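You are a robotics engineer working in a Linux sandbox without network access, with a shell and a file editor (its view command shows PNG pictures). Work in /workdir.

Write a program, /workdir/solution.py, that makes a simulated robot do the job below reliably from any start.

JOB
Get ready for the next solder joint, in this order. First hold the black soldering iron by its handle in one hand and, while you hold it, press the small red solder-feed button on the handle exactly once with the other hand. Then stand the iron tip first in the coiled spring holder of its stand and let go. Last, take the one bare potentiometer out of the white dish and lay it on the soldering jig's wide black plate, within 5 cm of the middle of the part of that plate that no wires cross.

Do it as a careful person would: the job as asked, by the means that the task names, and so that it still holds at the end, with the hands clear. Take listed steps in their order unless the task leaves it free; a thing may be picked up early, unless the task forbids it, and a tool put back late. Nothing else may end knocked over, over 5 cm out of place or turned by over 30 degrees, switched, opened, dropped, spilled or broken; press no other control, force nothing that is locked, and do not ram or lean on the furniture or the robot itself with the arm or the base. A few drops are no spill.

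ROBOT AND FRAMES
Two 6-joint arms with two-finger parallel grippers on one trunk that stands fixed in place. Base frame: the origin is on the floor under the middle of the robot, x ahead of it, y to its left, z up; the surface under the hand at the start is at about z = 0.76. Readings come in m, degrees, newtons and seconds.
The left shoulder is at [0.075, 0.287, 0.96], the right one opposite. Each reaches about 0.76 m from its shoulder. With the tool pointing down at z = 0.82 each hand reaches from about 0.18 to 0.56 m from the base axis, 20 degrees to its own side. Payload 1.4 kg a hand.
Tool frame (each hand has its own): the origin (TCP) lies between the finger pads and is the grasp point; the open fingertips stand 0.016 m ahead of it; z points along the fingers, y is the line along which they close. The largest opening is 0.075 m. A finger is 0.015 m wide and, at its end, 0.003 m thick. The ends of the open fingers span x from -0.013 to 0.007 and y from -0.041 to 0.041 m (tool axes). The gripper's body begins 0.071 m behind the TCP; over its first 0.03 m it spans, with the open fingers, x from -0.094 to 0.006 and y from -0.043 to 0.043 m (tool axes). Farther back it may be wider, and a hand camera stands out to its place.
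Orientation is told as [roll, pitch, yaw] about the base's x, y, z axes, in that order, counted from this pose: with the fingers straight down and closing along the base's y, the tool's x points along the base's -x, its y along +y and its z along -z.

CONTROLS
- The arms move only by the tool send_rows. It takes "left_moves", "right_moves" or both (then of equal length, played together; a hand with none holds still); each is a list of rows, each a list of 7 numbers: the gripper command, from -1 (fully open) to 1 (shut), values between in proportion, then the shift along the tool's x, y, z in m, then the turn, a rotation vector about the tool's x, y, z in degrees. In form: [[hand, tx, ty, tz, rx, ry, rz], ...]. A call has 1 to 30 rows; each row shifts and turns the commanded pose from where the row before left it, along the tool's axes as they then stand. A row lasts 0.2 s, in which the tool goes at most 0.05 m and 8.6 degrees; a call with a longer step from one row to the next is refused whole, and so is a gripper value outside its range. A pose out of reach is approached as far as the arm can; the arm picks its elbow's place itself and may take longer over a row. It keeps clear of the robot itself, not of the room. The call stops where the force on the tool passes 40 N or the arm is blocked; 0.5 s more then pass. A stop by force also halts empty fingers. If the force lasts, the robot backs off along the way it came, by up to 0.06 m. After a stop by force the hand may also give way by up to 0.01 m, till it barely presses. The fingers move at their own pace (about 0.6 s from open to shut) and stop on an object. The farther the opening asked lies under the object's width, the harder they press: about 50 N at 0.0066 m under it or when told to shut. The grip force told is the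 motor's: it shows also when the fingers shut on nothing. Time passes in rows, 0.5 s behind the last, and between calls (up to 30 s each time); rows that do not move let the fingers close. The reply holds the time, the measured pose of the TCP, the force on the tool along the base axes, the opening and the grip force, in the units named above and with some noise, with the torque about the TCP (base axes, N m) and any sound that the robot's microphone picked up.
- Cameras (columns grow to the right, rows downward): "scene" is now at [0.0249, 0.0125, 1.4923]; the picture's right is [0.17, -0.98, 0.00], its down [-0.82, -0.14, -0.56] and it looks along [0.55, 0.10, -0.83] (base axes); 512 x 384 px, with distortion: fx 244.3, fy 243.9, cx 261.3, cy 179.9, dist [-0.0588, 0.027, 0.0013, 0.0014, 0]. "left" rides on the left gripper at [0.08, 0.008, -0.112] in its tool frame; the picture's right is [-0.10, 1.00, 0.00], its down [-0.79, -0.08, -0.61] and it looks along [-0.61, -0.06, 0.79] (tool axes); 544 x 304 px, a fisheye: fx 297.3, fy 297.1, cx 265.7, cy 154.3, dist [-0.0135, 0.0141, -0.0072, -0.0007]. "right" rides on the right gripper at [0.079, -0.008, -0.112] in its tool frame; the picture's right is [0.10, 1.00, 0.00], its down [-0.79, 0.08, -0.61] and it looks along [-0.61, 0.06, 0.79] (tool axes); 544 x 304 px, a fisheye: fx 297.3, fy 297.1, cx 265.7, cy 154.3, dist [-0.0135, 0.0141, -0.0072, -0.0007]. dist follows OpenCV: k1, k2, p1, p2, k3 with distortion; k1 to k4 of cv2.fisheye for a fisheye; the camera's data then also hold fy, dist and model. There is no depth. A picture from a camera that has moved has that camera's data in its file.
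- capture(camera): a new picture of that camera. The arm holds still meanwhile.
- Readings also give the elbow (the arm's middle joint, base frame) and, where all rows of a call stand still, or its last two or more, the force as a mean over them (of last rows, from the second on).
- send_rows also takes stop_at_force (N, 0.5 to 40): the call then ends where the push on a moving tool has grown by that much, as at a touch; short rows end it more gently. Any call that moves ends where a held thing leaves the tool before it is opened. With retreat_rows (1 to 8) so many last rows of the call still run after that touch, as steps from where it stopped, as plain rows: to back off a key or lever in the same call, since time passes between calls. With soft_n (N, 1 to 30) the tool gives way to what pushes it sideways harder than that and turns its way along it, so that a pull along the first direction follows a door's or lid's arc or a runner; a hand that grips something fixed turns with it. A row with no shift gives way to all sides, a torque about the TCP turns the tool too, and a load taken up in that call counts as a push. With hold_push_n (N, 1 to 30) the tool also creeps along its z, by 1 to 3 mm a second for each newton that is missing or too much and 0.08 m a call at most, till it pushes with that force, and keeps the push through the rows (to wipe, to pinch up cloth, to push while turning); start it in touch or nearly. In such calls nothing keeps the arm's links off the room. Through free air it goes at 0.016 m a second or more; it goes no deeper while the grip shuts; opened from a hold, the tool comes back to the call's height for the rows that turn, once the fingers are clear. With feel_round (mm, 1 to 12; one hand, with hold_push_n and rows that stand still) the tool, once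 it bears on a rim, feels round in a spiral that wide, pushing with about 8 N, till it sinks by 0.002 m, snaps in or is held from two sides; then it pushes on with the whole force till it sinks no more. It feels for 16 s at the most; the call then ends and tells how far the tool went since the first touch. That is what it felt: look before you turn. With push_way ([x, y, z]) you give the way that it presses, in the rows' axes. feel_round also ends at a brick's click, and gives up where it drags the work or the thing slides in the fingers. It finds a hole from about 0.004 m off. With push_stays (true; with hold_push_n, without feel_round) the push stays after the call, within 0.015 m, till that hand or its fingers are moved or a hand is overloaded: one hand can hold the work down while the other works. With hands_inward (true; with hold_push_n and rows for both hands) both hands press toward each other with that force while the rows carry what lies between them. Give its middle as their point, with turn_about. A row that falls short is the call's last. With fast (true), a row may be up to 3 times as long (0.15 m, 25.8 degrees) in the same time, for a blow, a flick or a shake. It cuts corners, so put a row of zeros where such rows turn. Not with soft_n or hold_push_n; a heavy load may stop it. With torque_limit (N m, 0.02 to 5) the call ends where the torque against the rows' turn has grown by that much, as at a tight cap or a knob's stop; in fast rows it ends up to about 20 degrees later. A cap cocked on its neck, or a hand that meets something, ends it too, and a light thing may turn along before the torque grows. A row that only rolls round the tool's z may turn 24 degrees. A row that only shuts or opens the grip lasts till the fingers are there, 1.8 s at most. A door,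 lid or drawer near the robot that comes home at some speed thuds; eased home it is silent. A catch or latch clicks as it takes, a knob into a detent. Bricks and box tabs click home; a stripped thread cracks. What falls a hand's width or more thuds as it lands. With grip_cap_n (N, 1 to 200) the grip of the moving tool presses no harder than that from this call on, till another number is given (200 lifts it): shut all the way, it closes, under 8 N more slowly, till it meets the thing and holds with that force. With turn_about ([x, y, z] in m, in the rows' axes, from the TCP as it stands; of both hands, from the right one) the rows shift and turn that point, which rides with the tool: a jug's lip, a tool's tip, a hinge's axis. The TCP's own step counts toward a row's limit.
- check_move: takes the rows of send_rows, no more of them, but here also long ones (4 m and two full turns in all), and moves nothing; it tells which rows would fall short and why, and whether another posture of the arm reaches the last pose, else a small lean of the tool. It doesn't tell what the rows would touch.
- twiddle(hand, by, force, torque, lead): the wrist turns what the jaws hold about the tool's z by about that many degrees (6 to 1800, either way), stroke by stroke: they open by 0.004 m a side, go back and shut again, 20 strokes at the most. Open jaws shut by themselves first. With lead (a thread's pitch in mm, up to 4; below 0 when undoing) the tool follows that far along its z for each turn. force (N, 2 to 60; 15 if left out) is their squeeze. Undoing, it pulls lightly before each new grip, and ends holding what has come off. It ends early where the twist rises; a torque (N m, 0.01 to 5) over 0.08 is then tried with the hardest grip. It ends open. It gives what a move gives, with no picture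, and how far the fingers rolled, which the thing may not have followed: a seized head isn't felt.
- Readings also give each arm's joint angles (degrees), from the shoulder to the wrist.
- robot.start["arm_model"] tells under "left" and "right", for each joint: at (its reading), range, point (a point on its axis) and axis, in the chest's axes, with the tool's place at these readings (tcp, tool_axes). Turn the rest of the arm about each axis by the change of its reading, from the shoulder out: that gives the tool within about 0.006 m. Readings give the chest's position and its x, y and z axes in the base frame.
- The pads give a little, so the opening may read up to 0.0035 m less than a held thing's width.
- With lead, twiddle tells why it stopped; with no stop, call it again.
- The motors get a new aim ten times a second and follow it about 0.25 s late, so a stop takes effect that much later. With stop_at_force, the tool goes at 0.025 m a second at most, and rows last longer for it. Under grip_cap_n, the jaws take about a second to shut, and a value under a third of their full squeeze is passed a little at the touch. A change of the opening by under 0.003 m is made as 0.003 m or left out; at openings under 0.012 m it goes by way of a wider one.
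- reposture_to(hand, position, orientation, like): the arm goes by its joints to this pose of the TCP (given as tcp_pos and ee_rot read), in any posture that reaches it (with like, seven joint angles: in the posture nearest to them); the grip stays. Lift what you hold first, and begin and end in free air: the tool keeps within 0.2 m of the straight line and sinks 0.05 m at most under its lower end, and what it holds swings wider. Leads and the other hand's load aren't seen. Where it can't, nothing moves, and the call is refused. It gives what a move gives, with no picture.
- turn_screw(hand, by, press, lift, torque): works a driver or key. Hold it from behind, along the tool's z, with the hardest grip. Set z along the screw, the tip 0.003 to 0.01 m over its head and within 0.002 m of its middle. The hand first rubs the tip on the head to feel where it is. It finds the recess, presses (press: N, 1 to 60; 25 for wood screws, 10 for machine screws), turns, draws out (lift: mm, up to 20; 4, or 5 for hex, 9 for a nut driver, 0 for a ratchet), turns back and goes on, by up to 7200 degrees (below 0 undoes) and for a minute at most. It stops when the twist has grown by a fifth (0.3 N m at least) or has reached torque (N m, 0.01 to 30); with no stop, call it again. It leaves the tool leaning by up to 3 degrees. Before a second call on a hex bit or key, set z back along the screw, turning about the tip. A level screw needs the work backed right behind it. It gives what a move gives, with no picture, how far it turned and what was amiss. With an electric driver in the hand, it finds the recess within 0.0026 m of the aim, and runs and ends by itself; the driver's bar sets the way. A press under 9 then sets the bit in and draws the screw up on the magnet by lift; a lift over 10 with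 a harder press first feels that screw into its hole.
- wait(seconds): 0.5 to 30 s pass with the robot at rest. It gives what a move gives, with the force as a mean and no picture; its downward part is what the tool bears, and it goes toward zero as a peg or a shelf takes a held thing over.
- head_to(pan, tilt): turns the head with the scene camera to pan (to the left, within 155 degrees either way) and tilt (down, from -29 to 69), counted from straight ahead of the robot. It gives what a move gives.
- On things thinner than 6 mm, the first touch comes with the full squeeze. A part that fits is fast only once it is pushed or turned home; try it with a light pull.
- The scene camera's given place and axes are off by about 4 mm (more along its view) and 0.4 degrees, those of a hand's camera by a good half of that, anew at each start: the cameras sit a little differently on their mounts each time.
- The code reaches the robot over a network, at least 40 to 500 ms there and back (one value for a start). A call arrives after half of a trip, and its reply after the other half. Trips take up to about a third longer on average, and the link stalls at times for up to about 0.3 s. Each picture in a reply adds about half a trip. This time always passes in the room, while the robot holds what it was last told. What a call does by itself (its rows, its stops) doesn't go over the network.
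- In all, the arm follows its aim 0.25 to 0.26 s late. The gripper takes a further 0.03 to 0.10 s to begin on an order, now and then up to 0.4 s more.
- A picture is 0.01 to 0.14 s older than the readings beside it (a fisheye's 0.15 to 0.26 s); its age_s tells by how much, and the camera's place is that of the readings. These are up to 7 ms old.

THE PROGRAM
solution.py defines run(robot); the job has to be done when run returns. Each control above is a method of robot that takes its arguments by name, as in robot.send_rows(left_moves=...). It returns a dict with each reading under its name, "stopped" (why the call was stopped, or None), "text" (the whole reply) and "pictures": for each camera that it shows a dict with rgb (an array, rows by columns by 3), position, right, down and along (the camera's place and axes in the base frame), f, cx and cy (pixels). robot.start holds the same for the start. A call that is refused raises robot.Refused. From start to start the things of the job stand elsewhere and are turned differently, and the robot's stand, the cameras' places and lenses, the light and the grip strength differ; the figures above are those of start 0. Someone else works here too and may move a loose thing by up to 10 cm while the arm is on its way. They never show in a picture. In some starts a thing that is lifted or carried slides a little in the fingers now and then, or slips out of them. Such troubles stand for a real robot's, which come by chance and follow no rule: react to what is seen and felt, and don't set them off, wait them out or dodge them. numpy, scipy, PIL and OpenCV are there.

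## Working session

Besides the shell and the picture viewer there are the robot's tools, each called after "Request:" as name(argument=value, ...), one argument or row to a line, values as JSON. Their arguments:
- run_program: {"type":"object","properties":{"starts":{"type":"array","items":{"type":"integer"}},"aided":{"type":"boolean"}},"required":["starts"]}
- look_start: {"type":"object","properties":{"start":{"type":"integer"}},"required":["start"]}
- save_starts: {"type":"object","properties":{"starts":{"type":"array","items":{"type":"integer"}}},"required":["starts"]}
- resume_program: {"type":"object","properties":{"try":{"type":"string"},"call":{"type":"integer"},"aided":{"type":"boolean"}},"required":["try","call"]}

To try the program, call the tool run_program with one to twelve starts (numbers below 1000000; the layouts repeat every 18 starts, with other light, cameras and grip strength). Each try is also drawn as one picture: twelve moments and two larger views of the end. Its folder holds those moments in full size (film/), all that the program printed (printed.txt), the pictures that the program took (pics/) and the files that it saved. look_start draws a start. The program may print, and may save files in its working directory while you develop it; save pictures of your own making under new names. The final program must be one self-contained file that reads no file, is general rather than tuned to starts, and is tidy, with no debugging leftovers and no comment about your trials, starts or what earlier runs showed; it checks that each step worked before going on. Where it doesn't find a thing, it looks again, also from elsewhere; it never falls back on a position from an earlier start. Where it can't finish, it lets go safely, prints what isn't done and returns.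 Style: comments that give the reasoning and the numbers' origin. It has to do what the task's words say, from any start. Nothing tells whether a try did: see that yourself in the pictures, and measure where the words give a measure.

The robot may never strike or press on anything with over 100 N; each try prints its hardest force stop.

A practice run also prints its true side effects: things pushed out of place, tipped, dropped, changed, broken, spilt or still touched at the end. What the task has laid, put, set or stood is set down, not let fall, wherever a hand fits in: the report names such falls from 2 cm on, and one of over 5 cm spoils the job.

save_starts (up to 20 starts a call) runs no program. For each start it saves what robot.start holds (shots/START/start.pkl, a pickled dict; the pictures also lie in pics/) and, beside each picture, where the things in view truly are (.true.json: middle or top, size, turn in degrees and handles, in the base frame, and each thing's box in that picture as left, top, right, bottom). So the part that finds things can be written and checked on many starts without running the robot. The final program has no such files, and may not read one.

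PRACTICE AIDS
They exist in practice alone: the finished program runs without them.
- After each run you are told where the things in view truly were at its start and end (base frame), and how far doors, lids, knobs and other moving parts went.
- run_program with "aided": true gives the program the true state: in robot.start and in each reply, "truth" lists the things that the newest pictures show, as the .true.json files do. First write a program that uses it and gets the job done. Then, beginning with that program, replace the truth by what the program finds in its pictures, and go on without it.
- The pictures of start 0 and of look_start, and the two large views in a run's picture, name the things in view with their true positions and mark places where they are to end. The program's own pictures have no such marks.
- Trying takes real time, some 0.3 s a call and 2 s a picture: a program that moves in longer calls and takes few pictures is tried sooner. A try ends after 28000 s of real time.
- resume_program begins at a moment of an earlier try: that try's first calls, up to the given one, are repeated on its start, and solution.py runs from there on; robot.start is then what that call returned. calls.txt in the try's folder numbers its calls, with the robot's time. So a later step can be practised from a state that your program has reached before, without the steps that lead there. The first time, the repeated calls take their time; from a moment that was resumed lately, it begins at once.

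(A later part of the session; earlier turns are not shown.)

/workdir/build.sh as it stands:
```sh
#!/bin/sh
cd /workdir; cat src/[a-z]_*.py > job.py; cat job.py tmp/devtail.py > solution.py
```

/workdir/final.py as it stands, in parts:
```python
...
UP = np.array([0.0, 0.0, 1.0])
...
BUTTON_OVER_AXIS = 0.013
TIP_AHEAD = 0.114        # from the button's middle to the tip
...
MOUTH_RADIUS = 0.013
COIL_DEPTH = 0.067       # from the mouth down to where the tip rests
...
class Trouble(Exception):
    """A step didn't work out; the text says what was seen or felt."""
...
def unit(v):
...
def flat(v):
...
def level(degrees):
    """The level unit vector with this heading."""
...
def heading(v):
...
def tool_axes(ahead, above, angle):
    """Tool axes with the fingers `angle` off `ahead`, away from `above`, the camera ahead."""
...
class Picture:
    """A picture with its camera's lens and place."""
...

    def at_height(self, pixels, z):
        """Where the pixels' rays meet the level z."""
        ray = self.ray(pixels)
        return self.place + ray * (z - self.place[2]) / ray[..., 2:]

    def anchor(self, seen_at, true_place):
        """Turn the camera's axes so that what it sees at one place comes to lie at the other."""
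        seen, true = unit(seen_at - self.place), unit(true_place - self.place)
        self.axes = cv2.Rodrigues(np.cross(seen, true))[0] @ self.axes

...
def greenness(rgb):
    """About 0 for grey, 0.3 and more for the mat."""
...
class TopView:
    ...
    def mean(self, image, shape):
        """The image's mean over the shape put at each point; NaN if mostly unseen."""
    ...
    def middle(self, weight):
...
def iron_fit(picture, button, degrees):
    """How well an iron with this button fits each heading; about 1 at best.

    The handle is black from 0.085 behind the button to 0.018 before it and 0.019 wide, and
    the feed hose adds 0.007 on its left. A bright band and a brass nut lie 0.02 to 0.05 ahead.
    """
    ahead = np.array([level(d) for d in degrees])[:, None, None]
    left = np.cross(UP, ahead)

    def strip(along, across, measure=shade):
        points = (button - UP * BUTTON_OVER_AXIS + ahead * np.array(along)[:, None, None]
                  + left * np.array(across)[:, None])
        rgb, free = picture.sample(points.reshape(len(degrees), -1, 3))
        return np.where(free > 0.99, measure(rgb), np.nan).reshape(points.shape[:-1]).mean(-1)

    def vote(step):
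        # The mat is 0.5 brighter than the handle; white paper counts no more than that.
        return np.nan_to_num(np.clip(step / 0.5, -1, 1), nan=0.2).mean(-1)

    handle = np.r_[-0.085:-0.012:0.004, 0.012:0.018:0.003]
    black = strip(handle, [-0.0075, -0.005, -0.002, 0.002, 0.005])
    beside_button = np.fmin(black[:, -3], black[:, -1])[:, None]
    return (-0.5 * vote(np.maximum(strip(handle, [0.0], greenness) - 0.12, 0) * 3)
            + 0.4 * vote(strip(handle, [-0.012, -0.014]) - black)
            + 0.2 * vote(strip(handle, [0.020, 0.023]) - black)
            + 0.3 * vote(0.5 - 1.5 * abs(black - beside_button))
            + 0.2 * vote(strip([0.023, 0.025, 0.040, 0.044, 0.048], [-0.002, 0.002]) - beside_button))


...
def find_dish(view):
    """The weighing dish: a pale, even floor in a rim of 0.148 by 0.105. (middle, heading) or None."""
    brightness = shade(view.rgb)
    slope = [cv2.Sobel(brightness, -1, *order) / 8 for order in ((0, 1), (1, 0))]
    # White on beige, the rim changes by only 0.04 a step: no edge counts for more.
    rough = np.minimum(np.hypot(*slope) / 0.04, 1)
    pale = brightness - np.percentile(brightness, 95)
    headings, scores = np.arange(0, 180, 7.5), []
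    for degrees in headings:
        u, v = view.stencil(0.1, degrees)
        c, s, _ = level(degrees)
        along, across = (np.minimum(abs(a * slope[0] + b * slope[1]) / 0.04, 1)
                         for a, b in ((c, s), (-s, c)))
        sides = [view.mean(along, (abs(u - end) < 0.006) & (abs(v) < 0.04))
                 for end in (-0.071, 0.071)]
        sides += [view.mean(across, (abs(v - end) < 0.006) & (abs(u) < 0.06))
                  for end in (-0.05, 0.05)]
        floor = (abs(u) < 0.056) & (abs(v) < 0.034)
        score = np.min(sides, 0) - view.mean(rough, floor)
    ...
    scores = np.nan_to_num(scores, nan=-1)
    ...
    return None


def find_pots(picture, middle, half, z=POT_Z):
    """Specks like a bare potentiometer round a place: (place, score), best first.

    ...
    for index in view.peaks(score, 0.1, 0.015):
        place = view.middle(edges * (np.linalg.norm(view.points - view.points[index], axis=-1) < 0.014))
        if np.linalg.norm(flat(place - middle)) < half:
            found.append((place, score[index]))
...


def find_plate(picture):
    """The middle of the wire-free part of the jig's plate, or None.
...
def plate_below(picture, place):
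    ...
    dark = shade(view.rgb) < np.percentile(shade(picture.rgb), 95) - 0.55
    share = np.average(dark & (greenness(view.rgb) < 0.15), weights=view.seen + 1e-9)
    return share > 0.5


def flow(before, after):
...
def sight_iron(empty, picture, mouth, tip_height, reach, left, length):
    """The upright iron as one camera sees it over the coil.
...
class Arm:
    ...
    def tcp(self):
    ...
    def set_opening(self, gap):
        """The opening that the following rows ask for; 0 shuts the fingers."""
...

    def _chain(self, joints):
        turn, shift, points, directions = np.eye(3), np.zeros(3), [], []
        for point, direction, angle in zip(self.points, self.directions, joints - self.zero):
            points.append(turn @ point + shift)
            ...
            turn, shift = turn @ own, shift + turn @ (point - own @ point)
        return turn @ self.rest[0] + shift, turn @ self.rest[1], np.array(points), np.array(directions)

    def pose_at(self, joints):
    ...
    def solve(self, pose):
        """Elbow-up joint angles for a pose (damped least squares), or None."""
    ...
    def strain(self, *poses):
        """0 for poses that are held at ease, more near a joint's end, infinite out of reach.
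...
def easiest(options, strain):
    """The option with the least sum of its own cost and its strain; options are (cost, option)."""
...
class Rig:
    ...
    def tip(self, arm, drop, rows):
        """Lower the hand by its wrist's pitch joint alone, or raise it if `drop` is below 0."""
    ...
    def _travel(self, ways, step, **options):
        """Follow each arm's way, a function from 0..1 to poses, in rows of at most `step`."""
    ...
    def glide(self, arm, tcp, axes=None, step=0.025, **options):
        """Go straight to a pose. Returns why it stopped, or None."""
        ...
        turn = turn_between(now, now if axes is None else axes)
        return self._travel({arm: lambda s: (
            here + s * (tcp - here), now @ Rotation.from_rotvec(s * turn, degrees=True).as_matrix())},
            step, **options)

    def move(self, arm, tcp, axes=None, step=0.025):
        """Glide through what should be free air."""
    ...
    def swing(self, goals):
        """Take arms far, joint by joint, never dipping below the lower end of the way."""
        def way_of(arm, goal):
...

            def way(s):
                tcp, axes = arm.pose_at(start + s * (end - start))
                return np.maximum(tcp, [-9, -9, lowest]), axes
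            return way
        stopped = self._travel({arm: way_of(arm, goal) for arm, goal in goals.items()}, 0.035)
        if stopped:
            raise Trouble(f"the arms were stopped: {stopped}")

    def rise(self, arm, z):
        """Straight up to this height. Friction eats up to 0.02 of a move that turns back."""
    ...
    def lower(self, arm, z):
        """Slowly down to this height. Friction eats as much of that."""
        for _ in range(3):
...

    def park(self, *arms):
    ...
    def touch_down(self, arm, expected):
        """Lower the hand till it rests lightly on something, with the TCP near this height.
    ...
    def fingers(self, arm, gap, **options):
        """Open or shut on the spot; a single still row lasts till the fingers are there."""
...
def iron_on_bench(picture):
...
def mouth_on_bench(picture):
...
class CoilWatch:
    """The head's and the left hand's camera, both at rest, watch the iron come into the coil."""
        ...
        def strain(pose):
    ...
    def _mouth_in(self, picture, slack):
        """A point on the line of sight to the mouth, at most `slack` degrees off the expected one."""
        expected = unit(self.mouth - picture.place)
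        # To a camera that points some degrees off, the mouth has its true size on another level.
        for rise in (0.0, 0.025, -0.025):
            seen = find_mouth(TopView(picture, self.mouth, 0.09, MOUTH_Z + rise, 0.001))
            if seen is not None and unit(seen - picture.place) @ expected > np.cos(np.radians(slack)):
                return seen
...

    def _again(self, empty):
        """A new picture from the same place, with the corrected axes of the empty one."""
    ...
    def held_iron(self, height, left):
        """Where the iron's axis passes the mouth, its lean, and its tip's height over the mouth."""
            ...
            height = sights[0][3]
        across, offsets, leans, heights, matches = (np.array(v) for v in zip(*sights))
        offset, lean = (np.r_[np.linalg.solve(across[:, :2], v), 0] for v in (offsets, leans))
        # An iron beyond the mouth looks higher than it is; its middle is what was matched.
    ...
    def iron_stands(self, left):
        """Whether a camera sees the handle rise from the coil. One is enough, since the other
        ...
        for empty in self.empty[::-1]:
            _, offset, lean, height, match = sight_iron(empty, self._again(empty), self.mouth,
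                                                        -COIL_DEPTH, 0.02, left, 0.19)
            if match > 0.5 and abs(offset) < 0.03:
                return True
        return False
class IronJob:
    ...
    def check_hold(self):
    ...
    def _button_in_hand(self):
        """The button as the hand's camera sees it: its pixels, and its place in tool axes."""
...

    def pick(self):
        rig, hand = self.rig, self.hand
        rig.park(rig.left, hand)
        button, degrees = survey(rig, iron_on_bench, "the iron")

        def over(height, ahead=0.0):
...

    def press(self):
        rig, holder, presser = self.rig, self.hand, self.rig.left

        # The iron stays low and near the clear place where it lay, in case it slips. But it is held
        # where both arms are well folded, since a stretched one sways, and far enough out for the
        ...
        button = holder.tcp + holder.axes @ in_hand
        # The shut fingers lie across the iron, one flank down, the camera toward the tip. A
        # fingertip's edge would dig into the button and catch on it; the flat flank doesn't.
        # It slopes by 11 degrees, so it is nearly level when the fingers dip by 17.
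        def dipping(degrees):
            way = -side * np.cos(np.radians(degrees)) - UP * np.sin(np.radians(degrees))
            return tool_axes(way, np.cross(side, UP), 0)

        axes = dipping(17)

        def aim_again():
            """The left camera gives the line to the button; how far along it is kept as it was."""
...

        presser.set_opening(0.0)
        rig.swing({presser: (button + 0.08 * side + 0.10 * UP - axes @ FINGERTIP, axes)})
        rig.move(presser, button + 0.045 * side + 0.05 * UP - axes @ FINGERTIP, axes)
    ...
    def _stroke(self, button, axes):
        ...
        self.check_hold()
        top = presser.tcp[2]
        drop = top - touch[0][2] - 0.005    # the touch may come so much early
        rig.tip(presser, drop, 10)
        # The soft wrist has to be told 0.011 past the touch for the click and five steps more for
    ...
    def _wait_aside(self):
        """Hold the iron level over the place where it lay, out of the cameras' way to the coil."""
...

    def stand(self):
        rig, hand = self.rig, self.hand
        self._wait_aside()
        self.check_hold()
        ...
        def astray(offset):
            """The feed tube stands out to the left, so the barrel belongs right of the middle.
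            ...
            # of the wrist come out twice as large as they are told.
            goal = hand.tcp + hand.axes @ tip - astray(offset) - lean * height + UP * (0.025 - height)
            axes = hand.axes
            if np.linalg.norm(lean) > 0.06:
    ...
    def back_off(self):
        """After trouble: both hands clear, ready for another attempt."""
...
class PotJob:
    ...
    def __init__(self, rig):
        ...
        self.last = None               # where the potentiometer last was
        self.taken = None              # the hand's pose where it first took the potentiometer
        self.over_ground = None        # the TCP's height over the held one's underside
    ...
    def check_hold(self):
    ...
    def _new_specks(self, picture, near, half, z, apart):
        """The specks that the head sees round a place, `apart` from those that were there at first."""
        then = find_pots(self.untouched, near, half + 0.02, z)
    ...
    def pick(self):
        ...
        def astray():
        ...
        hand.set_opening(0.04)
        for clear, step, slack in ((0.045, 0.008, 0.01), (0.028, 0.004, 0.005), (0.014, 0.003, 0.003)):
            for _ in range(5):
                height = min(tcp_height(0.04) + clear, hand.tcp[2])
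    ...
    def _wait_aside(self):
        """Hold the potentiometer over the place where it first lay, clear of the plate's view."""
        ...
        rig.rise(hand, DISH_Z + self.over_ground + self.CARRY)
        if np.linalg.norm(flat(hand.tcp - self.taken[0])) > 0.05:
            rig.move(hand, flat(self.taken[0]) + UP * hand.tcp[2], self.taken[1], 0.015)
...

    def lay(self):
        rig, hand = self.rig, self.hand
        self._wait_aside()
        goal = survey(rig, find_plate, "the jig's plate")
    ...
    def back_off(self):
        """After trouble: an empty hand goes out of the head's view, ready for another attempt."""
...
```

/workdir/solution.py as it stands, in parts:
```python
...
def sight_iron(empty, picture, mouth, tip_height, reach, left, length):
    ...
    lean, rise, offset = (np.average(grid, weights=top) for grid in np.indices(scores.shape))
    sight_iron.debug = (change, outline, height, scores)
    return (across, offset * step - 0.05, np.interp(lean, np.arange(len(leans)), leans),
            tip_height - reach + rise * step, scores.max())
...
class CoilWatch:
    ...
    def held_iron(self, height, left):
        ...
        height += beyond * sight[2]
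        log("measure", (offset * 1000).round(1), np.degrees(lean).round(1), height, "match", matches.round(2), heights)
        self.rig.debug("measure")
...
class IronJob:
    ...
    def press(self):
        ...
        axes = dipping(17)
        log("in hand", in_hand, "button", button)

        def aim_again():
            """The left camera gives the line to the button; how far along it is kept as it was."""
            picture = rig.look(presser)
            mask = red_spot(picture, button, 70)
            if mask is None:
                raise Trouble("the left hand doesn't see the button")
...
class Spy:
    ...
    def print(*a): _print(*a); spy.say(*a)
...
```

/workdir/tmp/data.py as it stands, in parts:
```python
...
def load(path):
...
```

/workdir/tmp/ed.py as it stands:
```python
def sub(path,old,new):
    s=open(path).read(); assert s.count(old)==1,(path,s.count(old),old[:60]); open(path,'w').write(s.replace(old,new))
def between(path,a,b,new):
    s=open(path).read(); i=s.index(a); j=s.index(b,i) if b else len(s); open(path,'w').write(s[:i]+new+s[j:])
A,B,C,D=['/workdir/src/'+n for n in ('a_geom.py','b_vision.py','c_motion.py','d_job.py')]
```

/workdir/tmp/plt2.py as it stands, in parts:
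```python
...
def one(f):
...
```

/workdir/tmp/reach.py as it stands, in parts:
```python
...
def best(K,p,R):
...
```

```bash
cd /workdir; cat > tmp/e13b.py <<'E'
import sys; sys.path.insert(0,'tmp')
from ed import *
between(A,'    def at_height(','    def anchor(','')
sub(B,'''    beside_button = np.fmin(black[:, -3], black[:, -1])[:, None]
''','''    beside_button = np.fmin(black[:, -3], black[:, -1])[:, None]
    bright = strip([0.023, 0.025, 0.040, 0.044, 0.048], [-0.002, 0.002])
''')
sub(B,'''            + 0.2 * vote(strip([0.023, 0.025, 0.040, 0.044, 0.048], [-0.002, 0.002]) - beside_button))
''','''            + 0.2 * vote(bright - beside_button))
''')
sub(B,'''"""The weighing dish: a pale, even floor in a rim of 0.148 by 0.105. (middle, heading) or None."""''',
'''"""The dish, a pale and even floor in a rim of 0.148 by 0.105: (middle, heading) or None."""''')
sub(B,'''        place = view.middle(edges * (np.linalg.norm(view.points - view.points[index], axis=-1) < 0.014))
''','''        near = np.linalg.norm(view.points - view.points[index], axis=-1) < 0.014
        place = view.middle(edges * near)
''')
sub(B,'''    share = np.average(dark & (greenness(view.rgb) < 0.15), weights=view.seen + 1e-9)
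    log("plate share", share, view.seen.mean())
    return share > 0.5
''','''    return np.average(dark & (greenness(view.rgb) < 0.15), weights=view.seen + 1e-9) > 0.5
''')
sub(B,'''    sight_iron.debug = (change, outline, height, scores)
''','')
sub(C,'''    def _chain(self, joints):
        turn,''','''    def _chain(self, joints):
        """The TCP, the tool axes and each joint's point and axis at these joint angles."""
        turn,''')
sub(C,'''        return turn @ self.rest[0] + shift, turn @ self.rest[1], np.array(points), np.array(directions)
''','''        tcp, axes = self.rest
        return turn @ tcp + shift, turn @ axes, np.array(points), np.array(directions)
''')
sub(C,'''        return self._travel({arm: lambda s: (
            here + s * (tcp - here), now @ Rotation.from_rotvec(s * turn, degrees=True).as_matrix())},
            step, **options)
''','''
        def way(s):
            part = Rotation.from_rotvec(s * turn, degrees=True).as_matrix()
            return here + s * (tcp - here), now @ part

        return self._travel({arm: way}, step, **options)
''')
sub(C,'''            return way
        stopped =''','''            return way

        stopped =''')
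sub(C,'''"""Slowly down to this height. Friction eats as much of that."""''','''"""Slowly down to this height, again where friction has eaten part of the move."""''')
sub(D,'''"""A point on the line of sight to the mouth, at most `slack` degrees off the expected one."""
        expected = unit(self.mouth - picture.place)
''','''"""A point on the line of sight to the mouth, within `slack` degrees of the expected one."""
        expected, least = unit(self.mouth - picture.place), np.cos(np.radians(slack))
''')
sub(D,'''@ expected > np.cos(np.radians(slack)):''','''@ expected > least:''')
sub(D,'''        across, offsets, leans, heights, matches = (np.array(v) for v in zip(*sights))
''','''        across, offsets, leans, _, matches = (np.array(v) for v in zip(*sights))
''')
sub(D,'''matches.round(2), heights)''','''matches.round(2))''')
sub(D,'''            _, offset, lean, height, match = sight_iron(empty, self._again(empty), self.mouth,
                                                        -COIL_DEPTH, 0.02, left, 0.19)
            log("stands", offset, np.degrees(lean), height, match)
''','''            _, offset, _, _, match = sight_iron(empty, self._again(empty), self.mouth,
                                                -COIL_DEPTH, 0.02, left, 0.19)
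            log("stands", offset, match)
''')
sub(D,'''            goal = hand.tcp + hand.axes @ tip - astray(offset) - lean * height + UP * (0.025 - height)
''','''            goal = (hand.tcp + hand.axes @ tip - astray(offset) - lean * height
                    + UP * (0.025 - height))
''')
sub(D,'''"""The specks that the head sees round a place, `apart` from those that were there at first."""''',
'''"""The specks that the head sees round a place, `apart` from those there at first."""''')
sub(D,'''        for clear, step, slack in ((0.045, 0.008, 0.01), (0.028, 0.004, 0.005), (0.014, 0.003, 0.003)):
''','''        stages = (0.045, 0.008, 0.01), (0.028, 0.004, 0.005), (0.014, 0.003, 0.003)
        for clear, step, slack in stages:
''')
sub(D,'''        top = presser.tcp[2]
        drop = top - touch[0][2] - 0.005    # the touch may come so much early
''','''        drop = presser.tcp[2] - touch[0][2] - 0.005    # the touch may come so much early
''')
sub(D,'''    def pick(self):
        rig, hand = self.rig, self.hand
        rig.park(rig.left, hand)
''','''    def pick(self):
        """Take the lying iron by its handle and lift it."""
        rig, hand = self.rig, self.hand
        rig.park(rig.left, hand)
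''')
sub(D,'''    def press(self):
        rig, holder, presser = self.rig, self.hand, self.rig.left

''','''    def press(self):
        """Hold the iron out and press its button once with the left hand."""
        rig, holder, presser = self.rig, self.hand, self.rig.left
''')
sub(D,'''        # The shut fingers lie across the iron, one flank down, the camera toward the tip. A
        # fingertip's edge would dig into the button and catch on it; the flat flank doesn't.
        # It slopes by 11 degrees, so it is nearly level when the fingers dip by 17.
        def dipping(degrees):
            way = -side * np.cos(np.radians(degrees)) - UP * np.sin(np.radians(degrees))
            return tool_axes(way, np.cross(side, UP), 0)

        axes = dipping(17)
        log("in hand", in_hand, "button", button)
''','''        log("in hand", in_hand, "button", button)

        def dipping(degrees):
            """The shut fingers lie across the iron, one flank down, the camera toward the tip."""
            way = -side * np.cos(np.radians(degrees)) - UP * np.sin(np.radians(degrees))
            return tool_axes(way, np.cross(side, UP), 0)
''')
sub(D,'''        presser.set_opening(0.0)
        rig.swing(''','''        # A fingertip's edge would dig into the button and catch on it; the flat flank doesn't.
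        # It slopes by 11 degrees, so it is nearly level when the fingers dip by 17.
        axes = dipping(17)
        presser.set_opening(0.0)
        rig.swing(''')
sub(D,'''    def stand(self):
''','''    def stand(self):
        """Stand the held iron tip first in the coil and let go."""
''')
sub(D,'''    def pick(self):
        rig, hand = self.rig, self.hand
        self.last, ground''','''    def pick(self):
        """Take the potentiometer by its can."""
        rig, hand = self.rig, self.hand
        self.last, ground''')
sub(D,'''    def lay(self):
''','''    def lay(self):
        """Lay the held potentiometer on the plate, and see that it lies there."""
''')
E
python3 tmp/e13b.py; python3 tmp/strip.py; ./build.sh; python3 -m py_compile final.py solution.py; sed -n '/^class IronJob/,/^class PotJob/p' final.py
```

```text
undefined set() 1416 lines
class IronJob:
    """Pick the iron up, press its button and stand it in the coil."""

    NAME = "pressing the iron's button and standing it in its coil"
    # The iron is held behind its button, so that the other hand gets at that, and with the
    # camera on the tip's side: only so can the wrist stand it up. The fingers stand 80 degrees
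    # off the tip. With less, the cables catch behind the fingers' wide roots; with more, the
    # camera hangs as low as the tape roll beside the stand.
    BEHIND, ANGLE = 0.045, 80
    AHEAD, ABOVE = tool_axes(level(0), UP, ANGLE)[[0, 2]]    # the iron's directions in tool axes

    def __init__(self, rig):
        self.rig, self.hand = rig, rig.right
        self.lay = None    # the hand's pose where it took the iron
        self.jammed = self.gripped = False
        self.presses = 0
        self.room = 0.025  # for the watch on the coil: its radius and the left hand's error

    def axes(self, degrees):
        """The hand's axes for a level iron with this heading."""
        return tool_axes(level(degrees), UP, self.ANGLE)

    def holding(self):
        return self.gripped and 0.015 < self.hand.gap < 0.032    # handle and hose: 0.025

    def check_hold(self):
        if not self.holding():
            raise Trouble("the iron is not in the hand")

    def attempt(self):
        if not self.holding():
            self.pick()
        if not self.presses:
            heard = self.rig.clicks
            try:
                self.press()
            finally:    # a click counts even where trouble follows it
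                self.presses = self.rig.clicks - heard
        self.stand()

    def _seen_below(self, button, degrees, slack):
        """Find the iron again with the hand's camera, near where it should be."""
        view = TopView(self.rig.look(self.hand), button, slack + 0.03, IRON_Z + BUTTON_OVER_AXIS,
                       0.001)
        for place, found in find_irons(view, degrees + np.arange(-60.0, 60.0, 1.0)):
            if np.linalg.norm(place - button) < slack:
                return place, found
        raise Trouble("the iron is no longer where it was")

    def _button_in_hand(self):
        """The button as the hand's camera sees it: its pixels, and its place in tool axes."""
        hand = self.hand
        picture, above = self.rig.look(hand), hand.axes @ self.ABOVE
        # With the fingertips on the bench the button's top lies 0.007 over the TCP.
        expected = hand.tcp + hand.axes @ (self.BEHIND * self.AHEAD + 0.007 * self.ABOVE)
        mask = red_spot(picture, expected, 90)
        if mask is None:
            self.gripped = False    # fingers that don't shut may only have caught the hose
            raise Trouble("the right hand doesn't see the button")
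        ray = picture.ray(pixels_of(mask).mean(0))
        button = picture.place + ray * ((expected - picture.place) @ above) / (ray @ above)
        return mask, (button - hand.tcp) @ hand.axes

    def pick(self):
        """Take the lying iron by its handle and lift it."""
        rig, hand = self.rig, self.hand
        rig.park(rig.left, hand)
        button, degrees = survey(rig, iron_on_bench, "the iron")

        def over(height, ahead=0.0):
            """The pose over the grasp; the jaws turn the iron a little if the wrist can't."""
            # Handle and feed hose together have their middle 0.003 left of the button.
            tcp = (flat(button) + (ahead - self.BEHIND) * level(degrees)
                   + 0.003 * level(degrees + 90) + UP * (BENCH_Z + 0.017 + height))
            return easiest([(abs(turn) / 2, (tcp, self.axes(degrees + turn)))
                            for turn in range(-20, 21, 4)], hand.strain)

        hand.set_opening(0.055)
        rig.swing({hand: over(0.11, 0.08)})
        button, degrees = self._seen_below(button, degrees, 0.13)
        for _ in range(4):
            aim = button
            rig.move(hand, *over(0.045))
            button, degrees = self._seen_below(button, degrees, 0.06)
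            if np.linalg.norm(button - aim) < 0.015:
                break
        rig.place(hand, *over(0.035))
        # A finger that is beyond the bench's edge can hang under its top, and then jams on it
        # in shutting. So the fingers shut gently at first, and higher up after a jam.
        if self.jammed:
            rig.lower(hand, self.lay[0][2] + 0.005)
        else:
            rig.touch_down(hand, over(0.0)[0][2])
        _, button = self._button_in_hand()
        if abs(button @ self.AHEAD - self.BEHIND) > 0.012 or abs(button[1] - 0.003) > 0.013:
            raise Trouble("the handle is not between the fingers")
        self.lay = hand.tcp, hand.axes
        rig.fingers(hand, 0.0, grip_cap_n=20)
        self.jammed = hand.gap > 0.029
        if self.jammed:
            raise Trouble("the fingers jammed before they met the handle")
        rig.fingers(hand, 0.0, grip_cap_n=200)
        self.gripped = True
        self.check_hold()
        rig.rise(hand, 0.86)
        self.check_hold()

    def press(self):
        """Hold the iron out and press its button once with the left hand."""
        rig, holder, presser = self.rig, self.hand, self.rig.left
        # The iron stays low and near the clear place where it lay, in case it slips. But it is held
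        # where both arms are well folded, since a stretched one sways, and far enough out for the
        # left wrist to pass the trunk. These headings are easy for both wrists.
        tcp = np.clip(self.lay[0], [0.35, -0.25, 0.91], [0.48, -0.21, 0.91])
        ahead, side = 80, level(148)
        # A holder that gave way under the press would let the button out again. So its joints
        # come from below; its wrist nods the tip down and up.
        rig.move(holder, tcp - 0.012 * UP, self.axes(ahead))
        rig.brace(holder, (tcp, self.axes(ahead)), 1)
        rig.follow({holder: [holder.bent((holder.tcp, holder.axes), [0, 0, 0, 0, nod, 0])
                             for nod in (3, 3, 1, -0.7)]})
        self.check_hold()

        whole, in_hand = self._button_in_hand()
        button = holder.tcp + holder.axes @ in_hand

        def dipping(degrees):
            """The shut fingers lie across the iron, one flank down, the camera toward the tip."""
            way = -side * np.cos(np.radians(degrees)) - UP * np.sin(np.radians(degrees))
            return tool_axes(way, np.cross(side, UP), 0)

        def aim_again():
            """The left camera gives the line to the button; how far along it is kept as it was."""
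            picture = rig.look(presser)
            mask = red_spot(picture, button, 70)
            if mask is None:
                raise Trouble("the left hand doesn't see the button")
            ray = picture.ray(pixels_of(mask).mean(0))
            return picture.place + ray * (ray @ (button - picture.place)), ray

        # A fingertip's edge would dig into the button and catch on it; the flat flank doesn't.
        # It slopes by 11 degrees, so it is nearly level when the fingers dip by 17.
        axes = dipping(17)
        presser.set_opening(0.0)
        rig.swing({presser: (button + 0.08 * side + 0.10 * UP - axes @ FINGERTIP, axes)})
        rig.move(presser, button + 0.045 * side + 0.05 * UP - axes @ FINGERTIP, axes)
        seen, ray = aim_again()
        # A hand that sees the button too high hangs lower than it reads, and so dips more: its
        # pitch joints lie some 0.25 behind.
        axes = dipping(17 - np.degrees(max((seen - button)[2], 0) / 0.25))
        # The right camera looks squarely at the button. The fingertip creeps along the left
        # camera's line till it hides part of the button from there: that gives the missing depth.
        button, was_short = seen - 0.012 * ray, False
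        for _ in range(10):
            rig.place(presser, button + 0.028 * UP - axes @ FINGERTIP, axes)
            self.check_hold()
            button, ray = aim_again()
            red = redness(cv2.GaussianBlur(rig.look(holder).rgb, (0, 0), 0.8)) > 0.2
            hidden = 1 - red[whole].mean()
            tip = presser.tcp + presser.axes @ FINGERTIP
            if hidden < 0.12:
                button, was_short = button + 0.009 * ray, True
                continue
            # The slanting fingertip hides the button's 0.008 of width within 0.012 of travel.
            short = 0.012 * (0.5 - hidden)
            button = button + ray * ((tip - button) @ side - short) / (ray @ side)
            if hidden < 0.88 or was_short:
                break
        else:
            raise Trouble("the fingertip didn't come over the button")

        self._stroke(button, axes)
        self._withdraw_left()

    def _stroke(self, button, axes):
        """One press, made slowly and by the wrist's pitch joint alone, with the others braced.

        The button clicks at 0.0012 of its travel, and again if it has been out by 0.0007. A hand
        that comes fast bounces so far, and a joint that is pushed back jerks farther.
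        """
        rig, presser = self.rig, self.rig.left
        heard = rig.clicks
        touch = button + 0.005 * UP - axes @ FLANK, axes    # the button is seen by its side
        rig.brace(presser, presser.tipped(touch, -0.016), -1)
        self.check_hold()
        drop = presser.tcp[2] - touch[0][2] - 0.005    # the touch may come so much early
        rig.tip(presser, drop, 10)
        # The soft wrist has to be told 0.011 past the touch for the click and five steps more for
        # a full press, and the touch may come 0.01 late. All 30 steps press with under 10 N.
        further = 5
        for _ in range(30):
            further -= rig.clicks > heard
            rig.tip(presser, 0.0015, 3)
            drop += 0.0015
            if not further:
                break
        rig.tip(presser, -drop - 0.005, 5)
        if rig.clicks == heard:
            raise Trouble("the button didn't click")

    def _withdraw_left(self):
        left = self.rig.left
        if abs(left.joints - self.rig.PARKED).max() > 10:
            self.rig.move(left, left.tcp - 0.08 * left.axes[:, 2] + 0.05 * UP)
            self.rig.park(left)

    def _wait_aside(self):
        """Hold the iron level over the place where it lay, out of the cameras' way to the coil."""
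        rig, hand = self.rig, self.hand
        aside = flat(self.lay[0]) + UP * 0.87, self.lay[1]
        if (hand.axes @ self.AHEAD)[2] < -0.5:
            rig.rise(hand, MOUTH_Z + 0.21)    # the tip, 0.16 under the TCP, then clears the coil
            rig.swing({hand: (aside[0] + UP * 0.06, aside[1])})
        rig.move(hand, *aside)

    def stand(self):
        """Stand the held iron tip first in the coil and let go."""
        rig, hand = self.rig, self.hand
        self._wait_aside()
        self.check_hold()
        self.room += 0.015    # so that a further attempt looks from elsewhere
        watch = CoilWatch(rig, self.room - 0.015)
        tip = self._button_in_hand()[1] - BUTTON_OVER_AXIS * self.ABOVE + TIP_AHEAD * self.AHEAD

        def tip_over(height, axes):
            return watch.mouth + UP * height - axes @ tip, axes

        def upright(degrees):
            return tool_axes(-UP, -level(degrees), self.ANGLE)

        # Fingers that point 55 degrees off the head's line of sight leave it a view of the iron.
        axes = easiest([(abs(off - 55) / 20, upright(heading(watch.mouth - rig.head) + off))
                        for off in range(35, 90, 10)],
                       lambda axes: hand.strain(tip_over(-COIL_DEPTH, axes), tip_over(0.04, axes)))
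        # Turn it upright on the way, high enough for the tip to pass over everything. The cables
        # trail back to the right; with the fingers pointing ahead they fall beside the hand.
        goal = tip_over(0.06, axes)[0]
        rig.rise(hand, 0.93)
        rig.swing({hand: (flat(hand.tcp + goal) / 2 + UP * goal[2], upright(-5))})
        self.check_hold()
        rig.move(hand, goal, axes)
        height = 0.04
        rig.move(hand, *tip_over(height, axes), 0.008)

        def left():
            return -hand.axes[:, 1]

        def astray(offset):
            """The feed tube stands out to the left, so the barrel belongs right of the middle.
            And as the hand sets off downward, its lagging wrist swings the tip out by 0.004."""
            return offset + 0.003 * flat(left()) + 0.004 * unit(flat(watch.mouth - hand.points[0]))

        # The mouth leaves the tip 0.009 of room, so a wrist that keeps overshooting may settle
        # for less than the best.
        for slack in (0.004, 0.004, 0.005, 0.006, 0.007, 0.007):
            self.check_hold()
            offset, lean, height = watch.held_iron(height, left())
            if np.linalg.norm(astray(offset)) < slack and np.linalg.norm(lean) < 0.1:
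                break
            # Bring the tip over the mouth, and right the iron about it if need be: small turns
            # of the wrist come out twice as large as they are told.
            goal = (hand.tcp + hand.axes @ tip - astray(offset) - lean * height
                    + UP * (0.025 - height))
            axes = hand.axes
            if np.linalg.norm(lean) > 0.06:
                axes = cv2.Rodrigues(np.cross(lean, UP) * 0.5)[0] @ axes
            rig.place(hand, goal - axes @ tip, axes)
            height = 0.025
        else:
            raise Trouble("the iron's tip didn't come over the coil's mouth")

        def tip_z():
            return (hand.tcp + hand.axes @ tip)[2]

        def sink(z, aside):
            rig.glide(hand, hand.tcp + aside - UP * max(tip_z() - z, 0.006), step=0.004,
                      stop_at_force=15)
            self.check_hold()

        # In along the iron's own axis. The first move takes up the joints' friction, so that the
        # second ends where it should: only so deep that both cameras still see the barrel.
        mouth_z = tip_z() - height
        rig.move(hand, hand.tcp - astray(offset) - (UP + lean) * (height - 0.005), step=0.004)
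        rig.lower(hand, hand.tcp[2] - tip_z() + mouth_z + 0.005)
        sink(mouth_z - 0.026, -lean * 0.031)
        offset, lean, height = watch.held_iron(tip_z() - mouth_z, left())
        mouth_z = (mouth_z + tip_z() - height) / 2    # by both measured heights
        # The feed tube ends 0.01 over the tip, and can land on the rim.
        if np.linalg.norm(offset) > MOUTH_RADIUS + 0.002 or tip_z() > mouth_z - 0.013:
            raise Trouble("the iron's tip didn't go into the coil")
        # The hose's nut reaches 0.016 to the left, and passes the rim only with the barrel well
        # right of the middle. If it does rest on the rim, 0.01 short, it slides in once the iron
        # is free, whereas a push would tip the light stand. So the last part goes by feel.
        floor = mouth_z - COIL_DEPTH
        sink(floor + 0.026, -offset - 0.009 * flat(left()))
        if tip_z() > floor + 0.037:
            raise Trouble("the iron's tip caught in the coil")
        rig.touch_down(hand, hand.tcp[2] - tip_z() + floor + 0.007)
        self.check_hold()
        side = left()
        self.gripped = False
        # Opened wider, a finger would get under the cables' arch. The hand backs out and rises
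        # on the trunk's side before it swings over them.
        rig.fingers(hand, 0.045)
        rig.move(hand, hand.tcp - 0.08 * hand.axes[:, 2], step=0.012)
        rig.move(hand, hand.tcp + [-0.05, 0, 0.06])
        rig.park(hand)
        if not watch.iron_stands(side):
            raise Trouble("the iron isn't seen standing in the coil")

    def back_off(self):
        """After trouble: both hands clear, ready for another attempt."""
        rig, hand = self.rig, self.hand
        self._withdraw_left()
        if self.holding():
            return
        self.gripped = False
        if hand.grip > 0.9 and hand.gap > 0.003 and hand.tcp[2] > self.lay[0][2] + 0.05:
            # What is still caught is let go low, yet with the fingers clear of a lying button.
            self._wait_aside()
            rig.move(hand, self.lay[0] + 0.04 * UP, step=0.008)
        rig.fingers(hand, FULL_OPENING)
        rig.park(hand)

    def give_up(self):
        """Lay the iron back where it lay."""
        if self.holding():
            self._wait_aside()
            self.rig.touch_down(self.hand, self.lay[0][2])
            self.rig.fingers(self.hand, 0.055)
        self.rig.park(self.hand)


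class PotJob:
```

```bash
cd /workdir; cat > tmp/e13c.py <<'E'
import sys,re; sys.path.insert(0,'tmp')
from ed import *
s=open(D).read()
i,j=s.index('class IronJob'),s.index('class PotJob')
part=s[i:j].replace('self.lay[','self.taken[').replace('self.lay =','self.taken =')
assert 'self.lay' not in part
open(D,'w').write(s[:i]+part+s[j:])
sub(D,'''        self.taken = None    # the hand's pose where it took the iron
        self.jammed = self.gripped = False
        self.presses = 0
        self.room = 0.025  # for the watch on the coil: its radius and the left hand's error
''','''        self.taken = None    # the hand's pose where it took the iron
        self.tip = None      # the held iron's tip, in tool axes
        self.jammed = self.gripped = False
        self.presses = 0
        self.room = 0.025    # for the watch on the coil: its radius and the left hand's error
''')
between(D,'    def stand(self):','    def back_off(self):\n        """After trouble: both','''    def stand(self):
        """Stand the held iron tip first in the coil and let go."""
        rig, hand = self.rig, self.hand
        self._wait_aside()
        self.check_hold()
        room, self.room = self.room, self.room + 0.015    # a further attempt looks from elsewhere
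        watch = CoilWatch(rig, room)
        self.tip = (self._button_in_hand()[1] - BUTTON_OVER_AXIS * self.ABOVE
                    + TIP_AHEAD * self.AHEAD)
        self._insert(watch, *self._bring_over(watch))
        left = self._left()
        self.gripped = False
        # Opened wider, a finger would get under the cables' arch. The hand backs out and rises
        # on the trunk's side before it swings over them.
        rig.fingers(hand, 0.045)
        rig.move(hand, hand.tcp - 0.08 * hand.axes[:, 2], step=0.012)
        rig.move(hand, hand.tcp + [-0.05, 0, 0.06])
        rig.park(hand)
        if not watch.iron_stands(left):
            raise Trouble("the iron isn't seen standing in the coil")

    def _left(self):
        """The held iron's left, where its feed hose runs."""
        return -self.hand.axes[:, 1]

    def _bring_over(self, watch):
        """Bring the iron upright over the coil.

        Returns how far it still is astray, its lean, and its tip's height over the mouth.
        """
        rig, hand, tip = self.rig, self.hand, self.tip

        def tip_over(height, axes):
            return watch.mouth + UP * height - axes @ tip, axes

        def upright(degrees):
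            return tool_axes(-UP, -level(degrees), self.ANGLE)

        # Fingers that point 55 degrees off the head's line of sight leave it a view of the iron.
        axes = easiest([(abs(off - 55) / 20, upright(heading(watch.mouth - rig.head) + off))
                        for off in range(35, 90, 10)],
                       lambda axes: hand.strain(tip_over(-COIL_DEPTH, axes), tip_over(0.04, axes)))
        log("upright", hand.solve(tip_over(0.04, axes)), hand.solve(tip_over(-COIL_DEPTH, axes)))
        # Turn it upright on the way, high enough for the tip to pass over everything. The cables
        # trail back to the right; with the fingers pointing ahead they fall beside the hand.
        goal = tip_over(0.06, axes)[0]
        rig.rise(hand, 0.93)
        rig.swing({hand: (flat(hand.tcp + goal) / 2 + UP * goal[2], upright(-5))})
        self.check_hold()
        rig.move(hand, goal, axes)
        height = 0.04
        rig.move(hand, *tip_over(height, axes), 0.008)

        # The mouth leaves the tip 0.009 of room, so a wrist that keeps overshooting may settle
        # for less than the best.
        outward = unit(flat(watch.mouth - hand.points[0]))
        for slack in (0.004, 0.004, 0.005, 0.006, 0.007, 0.007):
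            self.check_hold()
            offset, lean, height = watch.held_iron(height, self._left())
            # The feed tube stands out to the left, so the barrel belongs right of the middle.
            # And as the hand sets off downward, its lagging wrist swings the tip out by 0.004.
            astray = offset + 0.003 * flat(self._left()) + 0.004 * outward
            if np.linalg.norm(astray) < slack and np.linalg.norm(lean) < 0.1:
                return astray, lean, height
            # Bring the tip over the mouth, and right the iron about it if need be: small turns
            # of the wrist come out twice as large as they are told.
            axes = hand.axes
            goal = hand.tcp + axes @ tip - astray - lean * height + UP * (0.025 - height)
            if np.linalg.norm(lean) > 0.06:
                axes = cv2.Rodrigues(np.cross(lean, UP) * 0.5)[0] @ axes
            rig.place(hand, goal - axes @ tip, axes)
            height = 0.025
        raise Trouble("the iron's tip didn't come over the coil's mouth")

    def _insert(self, watch, astray, lean, height):
        """Lower the iron along its own axis till it rests in the coil."""
        rig, hand = self.rig, self.hand

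        def tip_z():
            return (hand.tcp + hand.axes @ self.tip)[2]

        def sink(z, aside):
            rig.glide(hand, hand.tcp + aside - UP * max(tip_z() - z, 0.006), step=0.004,
                      stop_at_force=15)
            self.check_hold()
            log("sunk", (tip_z() - z) * 1000)

        # The first move takes up the joints' friction, so that the second ends where it should:
        # only so deep that both cameras still see the barrel.
        mouth_z = tip_z() - height
        rig.move(hand, hand.tcp - astray - (UP + lean) * (height - 0.005), step=0.004)
        rig.lower(hand, hand.tcp[2] - tip_z() + mouth_z + 0.005)
        sink(mouth_z - 0.026, -lean * 0.031)
        offset, _, height = watch.held_iron(tip_z() - mouth_z, self._left())
        mouth_z = (mouth_z + tip_z() - height) / 2    # by both measured heights
        # The feed tube ends 0.01 over the tip, and can land on the rim.
        if np.linalg.norm(offset) > MOUTH_RADIUS + 0.002 or tip_z() > mouth_z - 0.013:
            raise Trouble("the iron's tip didn't go into the coil")
        # The hose's nut reaches 0.016 to the left, and passes the rim only with the barrel well
        # right of the middle. If it does rest on the rim, 0.01 short, it slides in once the iron
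        # is free, whereas a push would tip the light stand. So the last part goes by feel.
        floor = mouth_z - COIL_DEPTH
        sink(floor + 0.026, -offset - 0.009 * flat(self._left()))
        if tip_z() > floor + 0.037:
            raise Trouble("the iron's tip caught in the coil")
        rig.touch_down(hand, hand.tcp[2] - tip_z() + floor + 0.007)
        log("short", tip_z() - floor, rig.reading["right_wrist_force"])
        self.check_hold()

''')
E
python3 tmp/e13c.py; python3 tmp/strip.py; ./build.sh; python3 -m py_compile final.py solution.py
python3 - <<'E'
import sys,pickle,numpy as np
sys.path.insert(0,'/workdir')
import final as F
for s in (91,138,90,94,168,95):
    L=pickle.load(open(f'/workdir/runs/042_start{s}/log.pkl','rb'))
    sc=[e for e in L if e['cam']=='scene']; p=F.Picture(sc[-1]['pic']); p0=F.Picture(sc[0]['pic'])
    print(s,F.find_plate(p),F.iron_on_bench(p0),F.mouth_on_bench(p0),F.find_pots(p,F.find_plate(p),0.04,0.787)[:1])
E
grep -n "self.lay\b" final.py; sed -n '/^class PotJob/,$p' final.py
```

```text
undefined set() 1428 lines
91 [ 0.287 -0.008  0.779] (array([ 0.27373408, -0.31519676,  0.784     ]), np.float64(103.72318254596664)) [ 0.47152602 -0.22029088  0.842     ] [(array([ 0.31675844, -0.02516627,  0.787     ]), np.float32(0.58918315))]
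138 [0.343 0.096 0.779] (array([ 0.27843941, -0.19764485,  0.784     ]), np.float64(88.85554884279647)) [ 0.52756782 -0.11584664  0.842     ] [(array([0.34165762, 0.09787913, 0.787     ]), np.float32(0.6212769))]
90 [0.38  0.104 0.779] (array([ 0.35247459, -0.20085651,  0.784     ]), np.float64(106.88375925694075)) [ 0.56577159 -0.10827954  0.842     ] [(array([0.39045027, 0.10262063, 0.787     ]), np.float32(0.51635087))]
94 [0.434 0.048 0.779] (array([ 0.42164276, -0.23029498,  0.784     ]), np.float64(112.1649840351583)) [ 0.62170061 -0.16401254  0.842     ] [(array([0.45003636, 0.02204274, 0.787     ]), np.float32(0.29759723))]
168 [ 0.341 -0.004  0.779] (array([ 0.30442747, -0.31850231,  0.784     ]), np.float64(73.51003131141873)) [ 0.52663728 -0.21960613  0.842     ] [(array([3.64937054e-01, 2.35267048e-04, 7.87000000e-01]), np.float32(0.29932338))]
95 [0.48128232 0.04830736 0.779     ] (array([ 0.43808517, -0.25504873,  0.784     ]), np.float64(105.76449524585992)) [ 0.66450607 -0.17026996  0.842     ] [(array([0.50263002, 0.02608736, 0.787     ]), np.float32(0.4996845))]
1253:        self.lay()
class PotJob:
    """Take the potentiometer out of the dish and lay it on the plate."""

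    NAME = "laying the potentiometer on the jig's plate"
    # Its speck includes the shaft. With the speck here, in tool axes, the pads cover the can.
    SPECK = np.array([-0.004, 0.0, 0.013])
    CARRY = 0.035    # over the dish's floor, whose rim is 0.018 high

    def __init__(self, rig):
        self.rig, self.hand = rig, rig.left
        rig.head_to(*HEAD_POSES[0])
        self.untouched = rig.look()    # tells later which specks are new
        self.last = None               # where the potentiometer last was
        self.taken = None              # the hand's pose where it first took the potentiometer
        self.over_ground = None        # the TCP's height over the held one's underside

    def axes(self, place, heights):
        """Fingers down and across the shaft, leaning away from the shoulder as far as need be."""
        def leaning(degrees):
            return (turned(np.cross(place - self.hand.points[0], UP), degrees)
                    @ tool_axes(level(90), UP, 90))
        return easiest([(degrees / 8, leaning(degrees)) for degrees in range(0, 41, 5)],
                       lambda axes: self.hand.strain(*[(place + UP * h, axes) for h in heights]))

    def holding(self):
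        return self.hand.grip > 0.9 and 0.004 < self.hand.gap < 0.028    # the can is 0.014 wide

    def check_hold(self):
        if not self.holding():
            raise Trouble("the potentiometer is not in the hand")

    def attempt(self):
        if not self.holding():
            self.pick()
        self.lay()

    def _new_specks(self, picture, near, half, z, apart):
        """The specks that the head sees round a place, `apart` from those there at first."""
        then = find_pots(self.untouched, near, half + 0.02, z)
        return [place for place, score in find_pots(picture, near, half, z)
                if not any(np.linalg.norm(place - old) < apart and was > score / 2
                           for old, was in then)]

    def _likely_places(self, picture):
        """The specks in the dish, then new ones near where the potentiometer last was; or None."""
        places, near = [], self.last
        # Only the left arm's side is searched; sheets of paper elsewhere look much like a dish.
        dish = find_dish(TopView(picture, (0.47, 0.3), (0.33, 0.28), DISH_Z + 0.008, 0.003))
        if dish is not None:
            middle, degrees = dish
            near = middle if near is None else near
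            places = [place for place, _ in find_pots(picture, middle, 0.08)
                      if abs((place - middle) @ level(degrees)) < 0.067
                      and abs((place - middle) @ level(degrees + 90)) < 0.042][:2]
        if near is not None:
            places += self._new_specks(picture, near, 0.15, POT_Z, 0.012)[:3]
        return places or None

    @staticmethod
    def _seen_below(picture, pot, slack):
        """The potentiometer in the hand's picture, near where it should be; or None."""
        found = find_pots(picture, pot, slack, pot[2])
        return min((place for place, score in found if score > 0.3),
                   key=lambda place: np.linalg.norm(place - pot), default=None)

    def _find(self):
        """Bring the hand over the potentiometer. Returns its place and the ground's height."""
        rig, hand = self.rig, self.hand
        rig.park(hand, rig.right)
        hand.set_opening(0.06)
        for guess in survey(rig, self._likely_places, "the potentiometer"):
            try:
                axes = self.axes(guess, (0.0, 0.09))
            except Trouble:
                continue
            rig.swing({hand: (guess + UP * 0.09, axes)})
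            picture = rig.look(hand)
            ground = PLATE_Z if plate_below(picture, guess) else DISH_Z    # after a slip, either
            pot = self._seen_below(picture, guess + UP * (ground - DISH_Z), 0.04)
            if pot is not None:
                return pot, ground
        raise Trouble("the left hand doesn't see the potentiometer")

    def pick(self):
        """Take the potentiometer by its can."""
        rig, hand = self.rig, self.hand
        self.last, ground = self._find()
        axes = self.axes(self.last, (0.0, 0.04))

        def tcp_height(gap):
            """With the lower fingertip on the ground."""
            return ground + max(-(axes @ (FINGERTIP + [0, y, 0]))[2]
                                for y in (-gap / 2 - 0.003, gap / 2 + 0.003))

        def astray():
            return flat(self.last - hand.tcp - hand.axes @ self.SPECK)

        # Down in stages, with a look after each. Never up: the wrist would swing 0.01 aside.
        hand.set_opening(0.04)
        stages = (0.045, 0.008, 0.01), (0.028, 0.004, 0.005), (0.014, 0.003, 0.003)
        for clear, step, slack in stages:
            for _ in range(5):
                height = min(tcp_height(0.04) + clear, hand.tcp[2])
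                rig.move(hand, flat(self.last - axes @ self.SPECK) + UP * height, axes, step)
                pot = self._seen_below(rig.look(hand), self.last, 0.025)
                if pot is None:
                    raise Trouble("the potentiometer is no longer where it was")
                self.last = pot
                if np.linalg.norm(astray()) < slack:
                    break
        if np.linalg.norm(astray()) > 0.006:
            raise Trouble("the fingers didn't come round the potentiometer")
        # A finger that rests on the light dish drags it along, so most of the closing comes first.
        # It is gentle, since a hard pinch on the round can would flick it away.
        rig.fingers(hand, 0.026, grip_cap_n=7)
        rig.touch_down(hand, tcp_height(0.026))
        for force in (7, 25):
            rig.fingers(hand, 0.0, grip_cap_n=force)
            self.check_hold()
        self.taken, self.over_ground = self.taken or (hand.tcp, hand.axes), hand.tcp[2] - ground

    def _wait_aside(self):
        """Hold the potentiometer over the place where it first lay, clear of the plate's view."""
        rig, hand = self.rig, self.hand
        rig.rise(hand, DISH_Z + self.over_ground + self.CARRY)
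        if np.linalg.norm(flat(hand.tcp - self.taken[0])) > 0.05:
            rig.move(hand, flat(self.taken[0]) + UP * hand.tcp[2], self.taken[1], 0.015)
        self.check_hold()

    def _set_down(self, height):
        """Let go with the TCP just over this height, at which the fingertips would touch.

        Fingertips that bear on the light jig, or open on it, jolt its loose parts out. So they
        stop 0.006 short: the height is true to 0.005.
        """
        rig, hand = self.rig, self.hand
        rig.lower(hand, height + 0.006)
        self.check_hold()
        self.last = hand.tcp
        # Wide enough for the fingers to pass it when the wrist swings aside on the way up.
        rig.fingers(hand, 0.045)
        rig.park(hand)

    def lay(self):
        """Lay the held potentiometer on the plate, and see that it lies there."""
        rig, hand = self.rig, self.hand
        self._wait_aside()
        goal = survey(rig, find_plate, "the jig's plate")
        axes = self.axes(goal, (0.015, 0.05))
        height = DISH_Z + self.over_ground + self.CARRY
        rig.move(hand, flat(goal - axes @ self.SPECK) + UP * height, axes, 0.015)
        self.check_hold()
        if not plate_below(rig.look(hand), hand.tcp + hand.axes @ self.SPECK):
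            raise Trouble("the jig's plate is no longer where it was")
        self._set_down(PLATE_Z + self.over_ground)

        def laid(picture):
            """Within 0.04 of the middle, which leaves 0.01 for errors. A screw's head shines there
            too, and the two make one speck if they are close."""
            middle = find_plate(picture)
            if middle is None:
                return None
            return self._new_specks(picture, middle, 0.04, PLATE_Z + 0.008, 0.005) or None

        survey(rig, laid, "the potentiometer in the middle of the plate")

    def back_off(self):
        """After trouble: an empty hand goes out of the head's view, ready for another attempt."""
        rig, hand = self.rig, self.hand
        if self.holding():
            return
        if hand.grip > 0.9:
            self.last = hand.tcp
        rig.fingers(hand, 0.04)
        rig.park(hand)

    def give_up(self):
        """Put the potentiometer back where it lay."""
        if self.holding():
            self._wait_aside()
            self._set_down(self.taken[0][2])


def carry_out(job, refused):
    """Attempt a job a few times; None when it is done, else what went wrong last."""
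    for _ in range(7):
        try:
            return job.attempt()
        except (Trouble, refused) as trouble:
            reason = trouble
        print(f"While {job.NAME}: {reason}.")
        with contextlib.suppress(Trouble, refused):
            job.back_off()
    with contextlib.suppress(Trouble, refused):
        job.give_up()
    return reason


def run(robot):
    rig = Rig(robot)
    with contextlib.suppress(Trouble, robot.Refused):    # each job parks again and reports it
        rig.park(rig.left, rig.right)
    iron, pot = IronJob(rig), PotJob(rig)
    for job in (iron, pot):
        reason = carry_out(job, robot.Refused)
        if reason is not None:
            print(f"Not done: {job.NAME}, since {reason}.")
    if (iron.presses, rig.clicks) != (1, 1):
        print(f"Not done: one press of the feed button. Of {rig.clicks} clicks heard, "
              f"{iron.presses} came under the left hand.")
```

```bash
cd /workdir; cp final.py solution.py; cp final.py tmp/old/final_043.py
```

```text
(no output)
```

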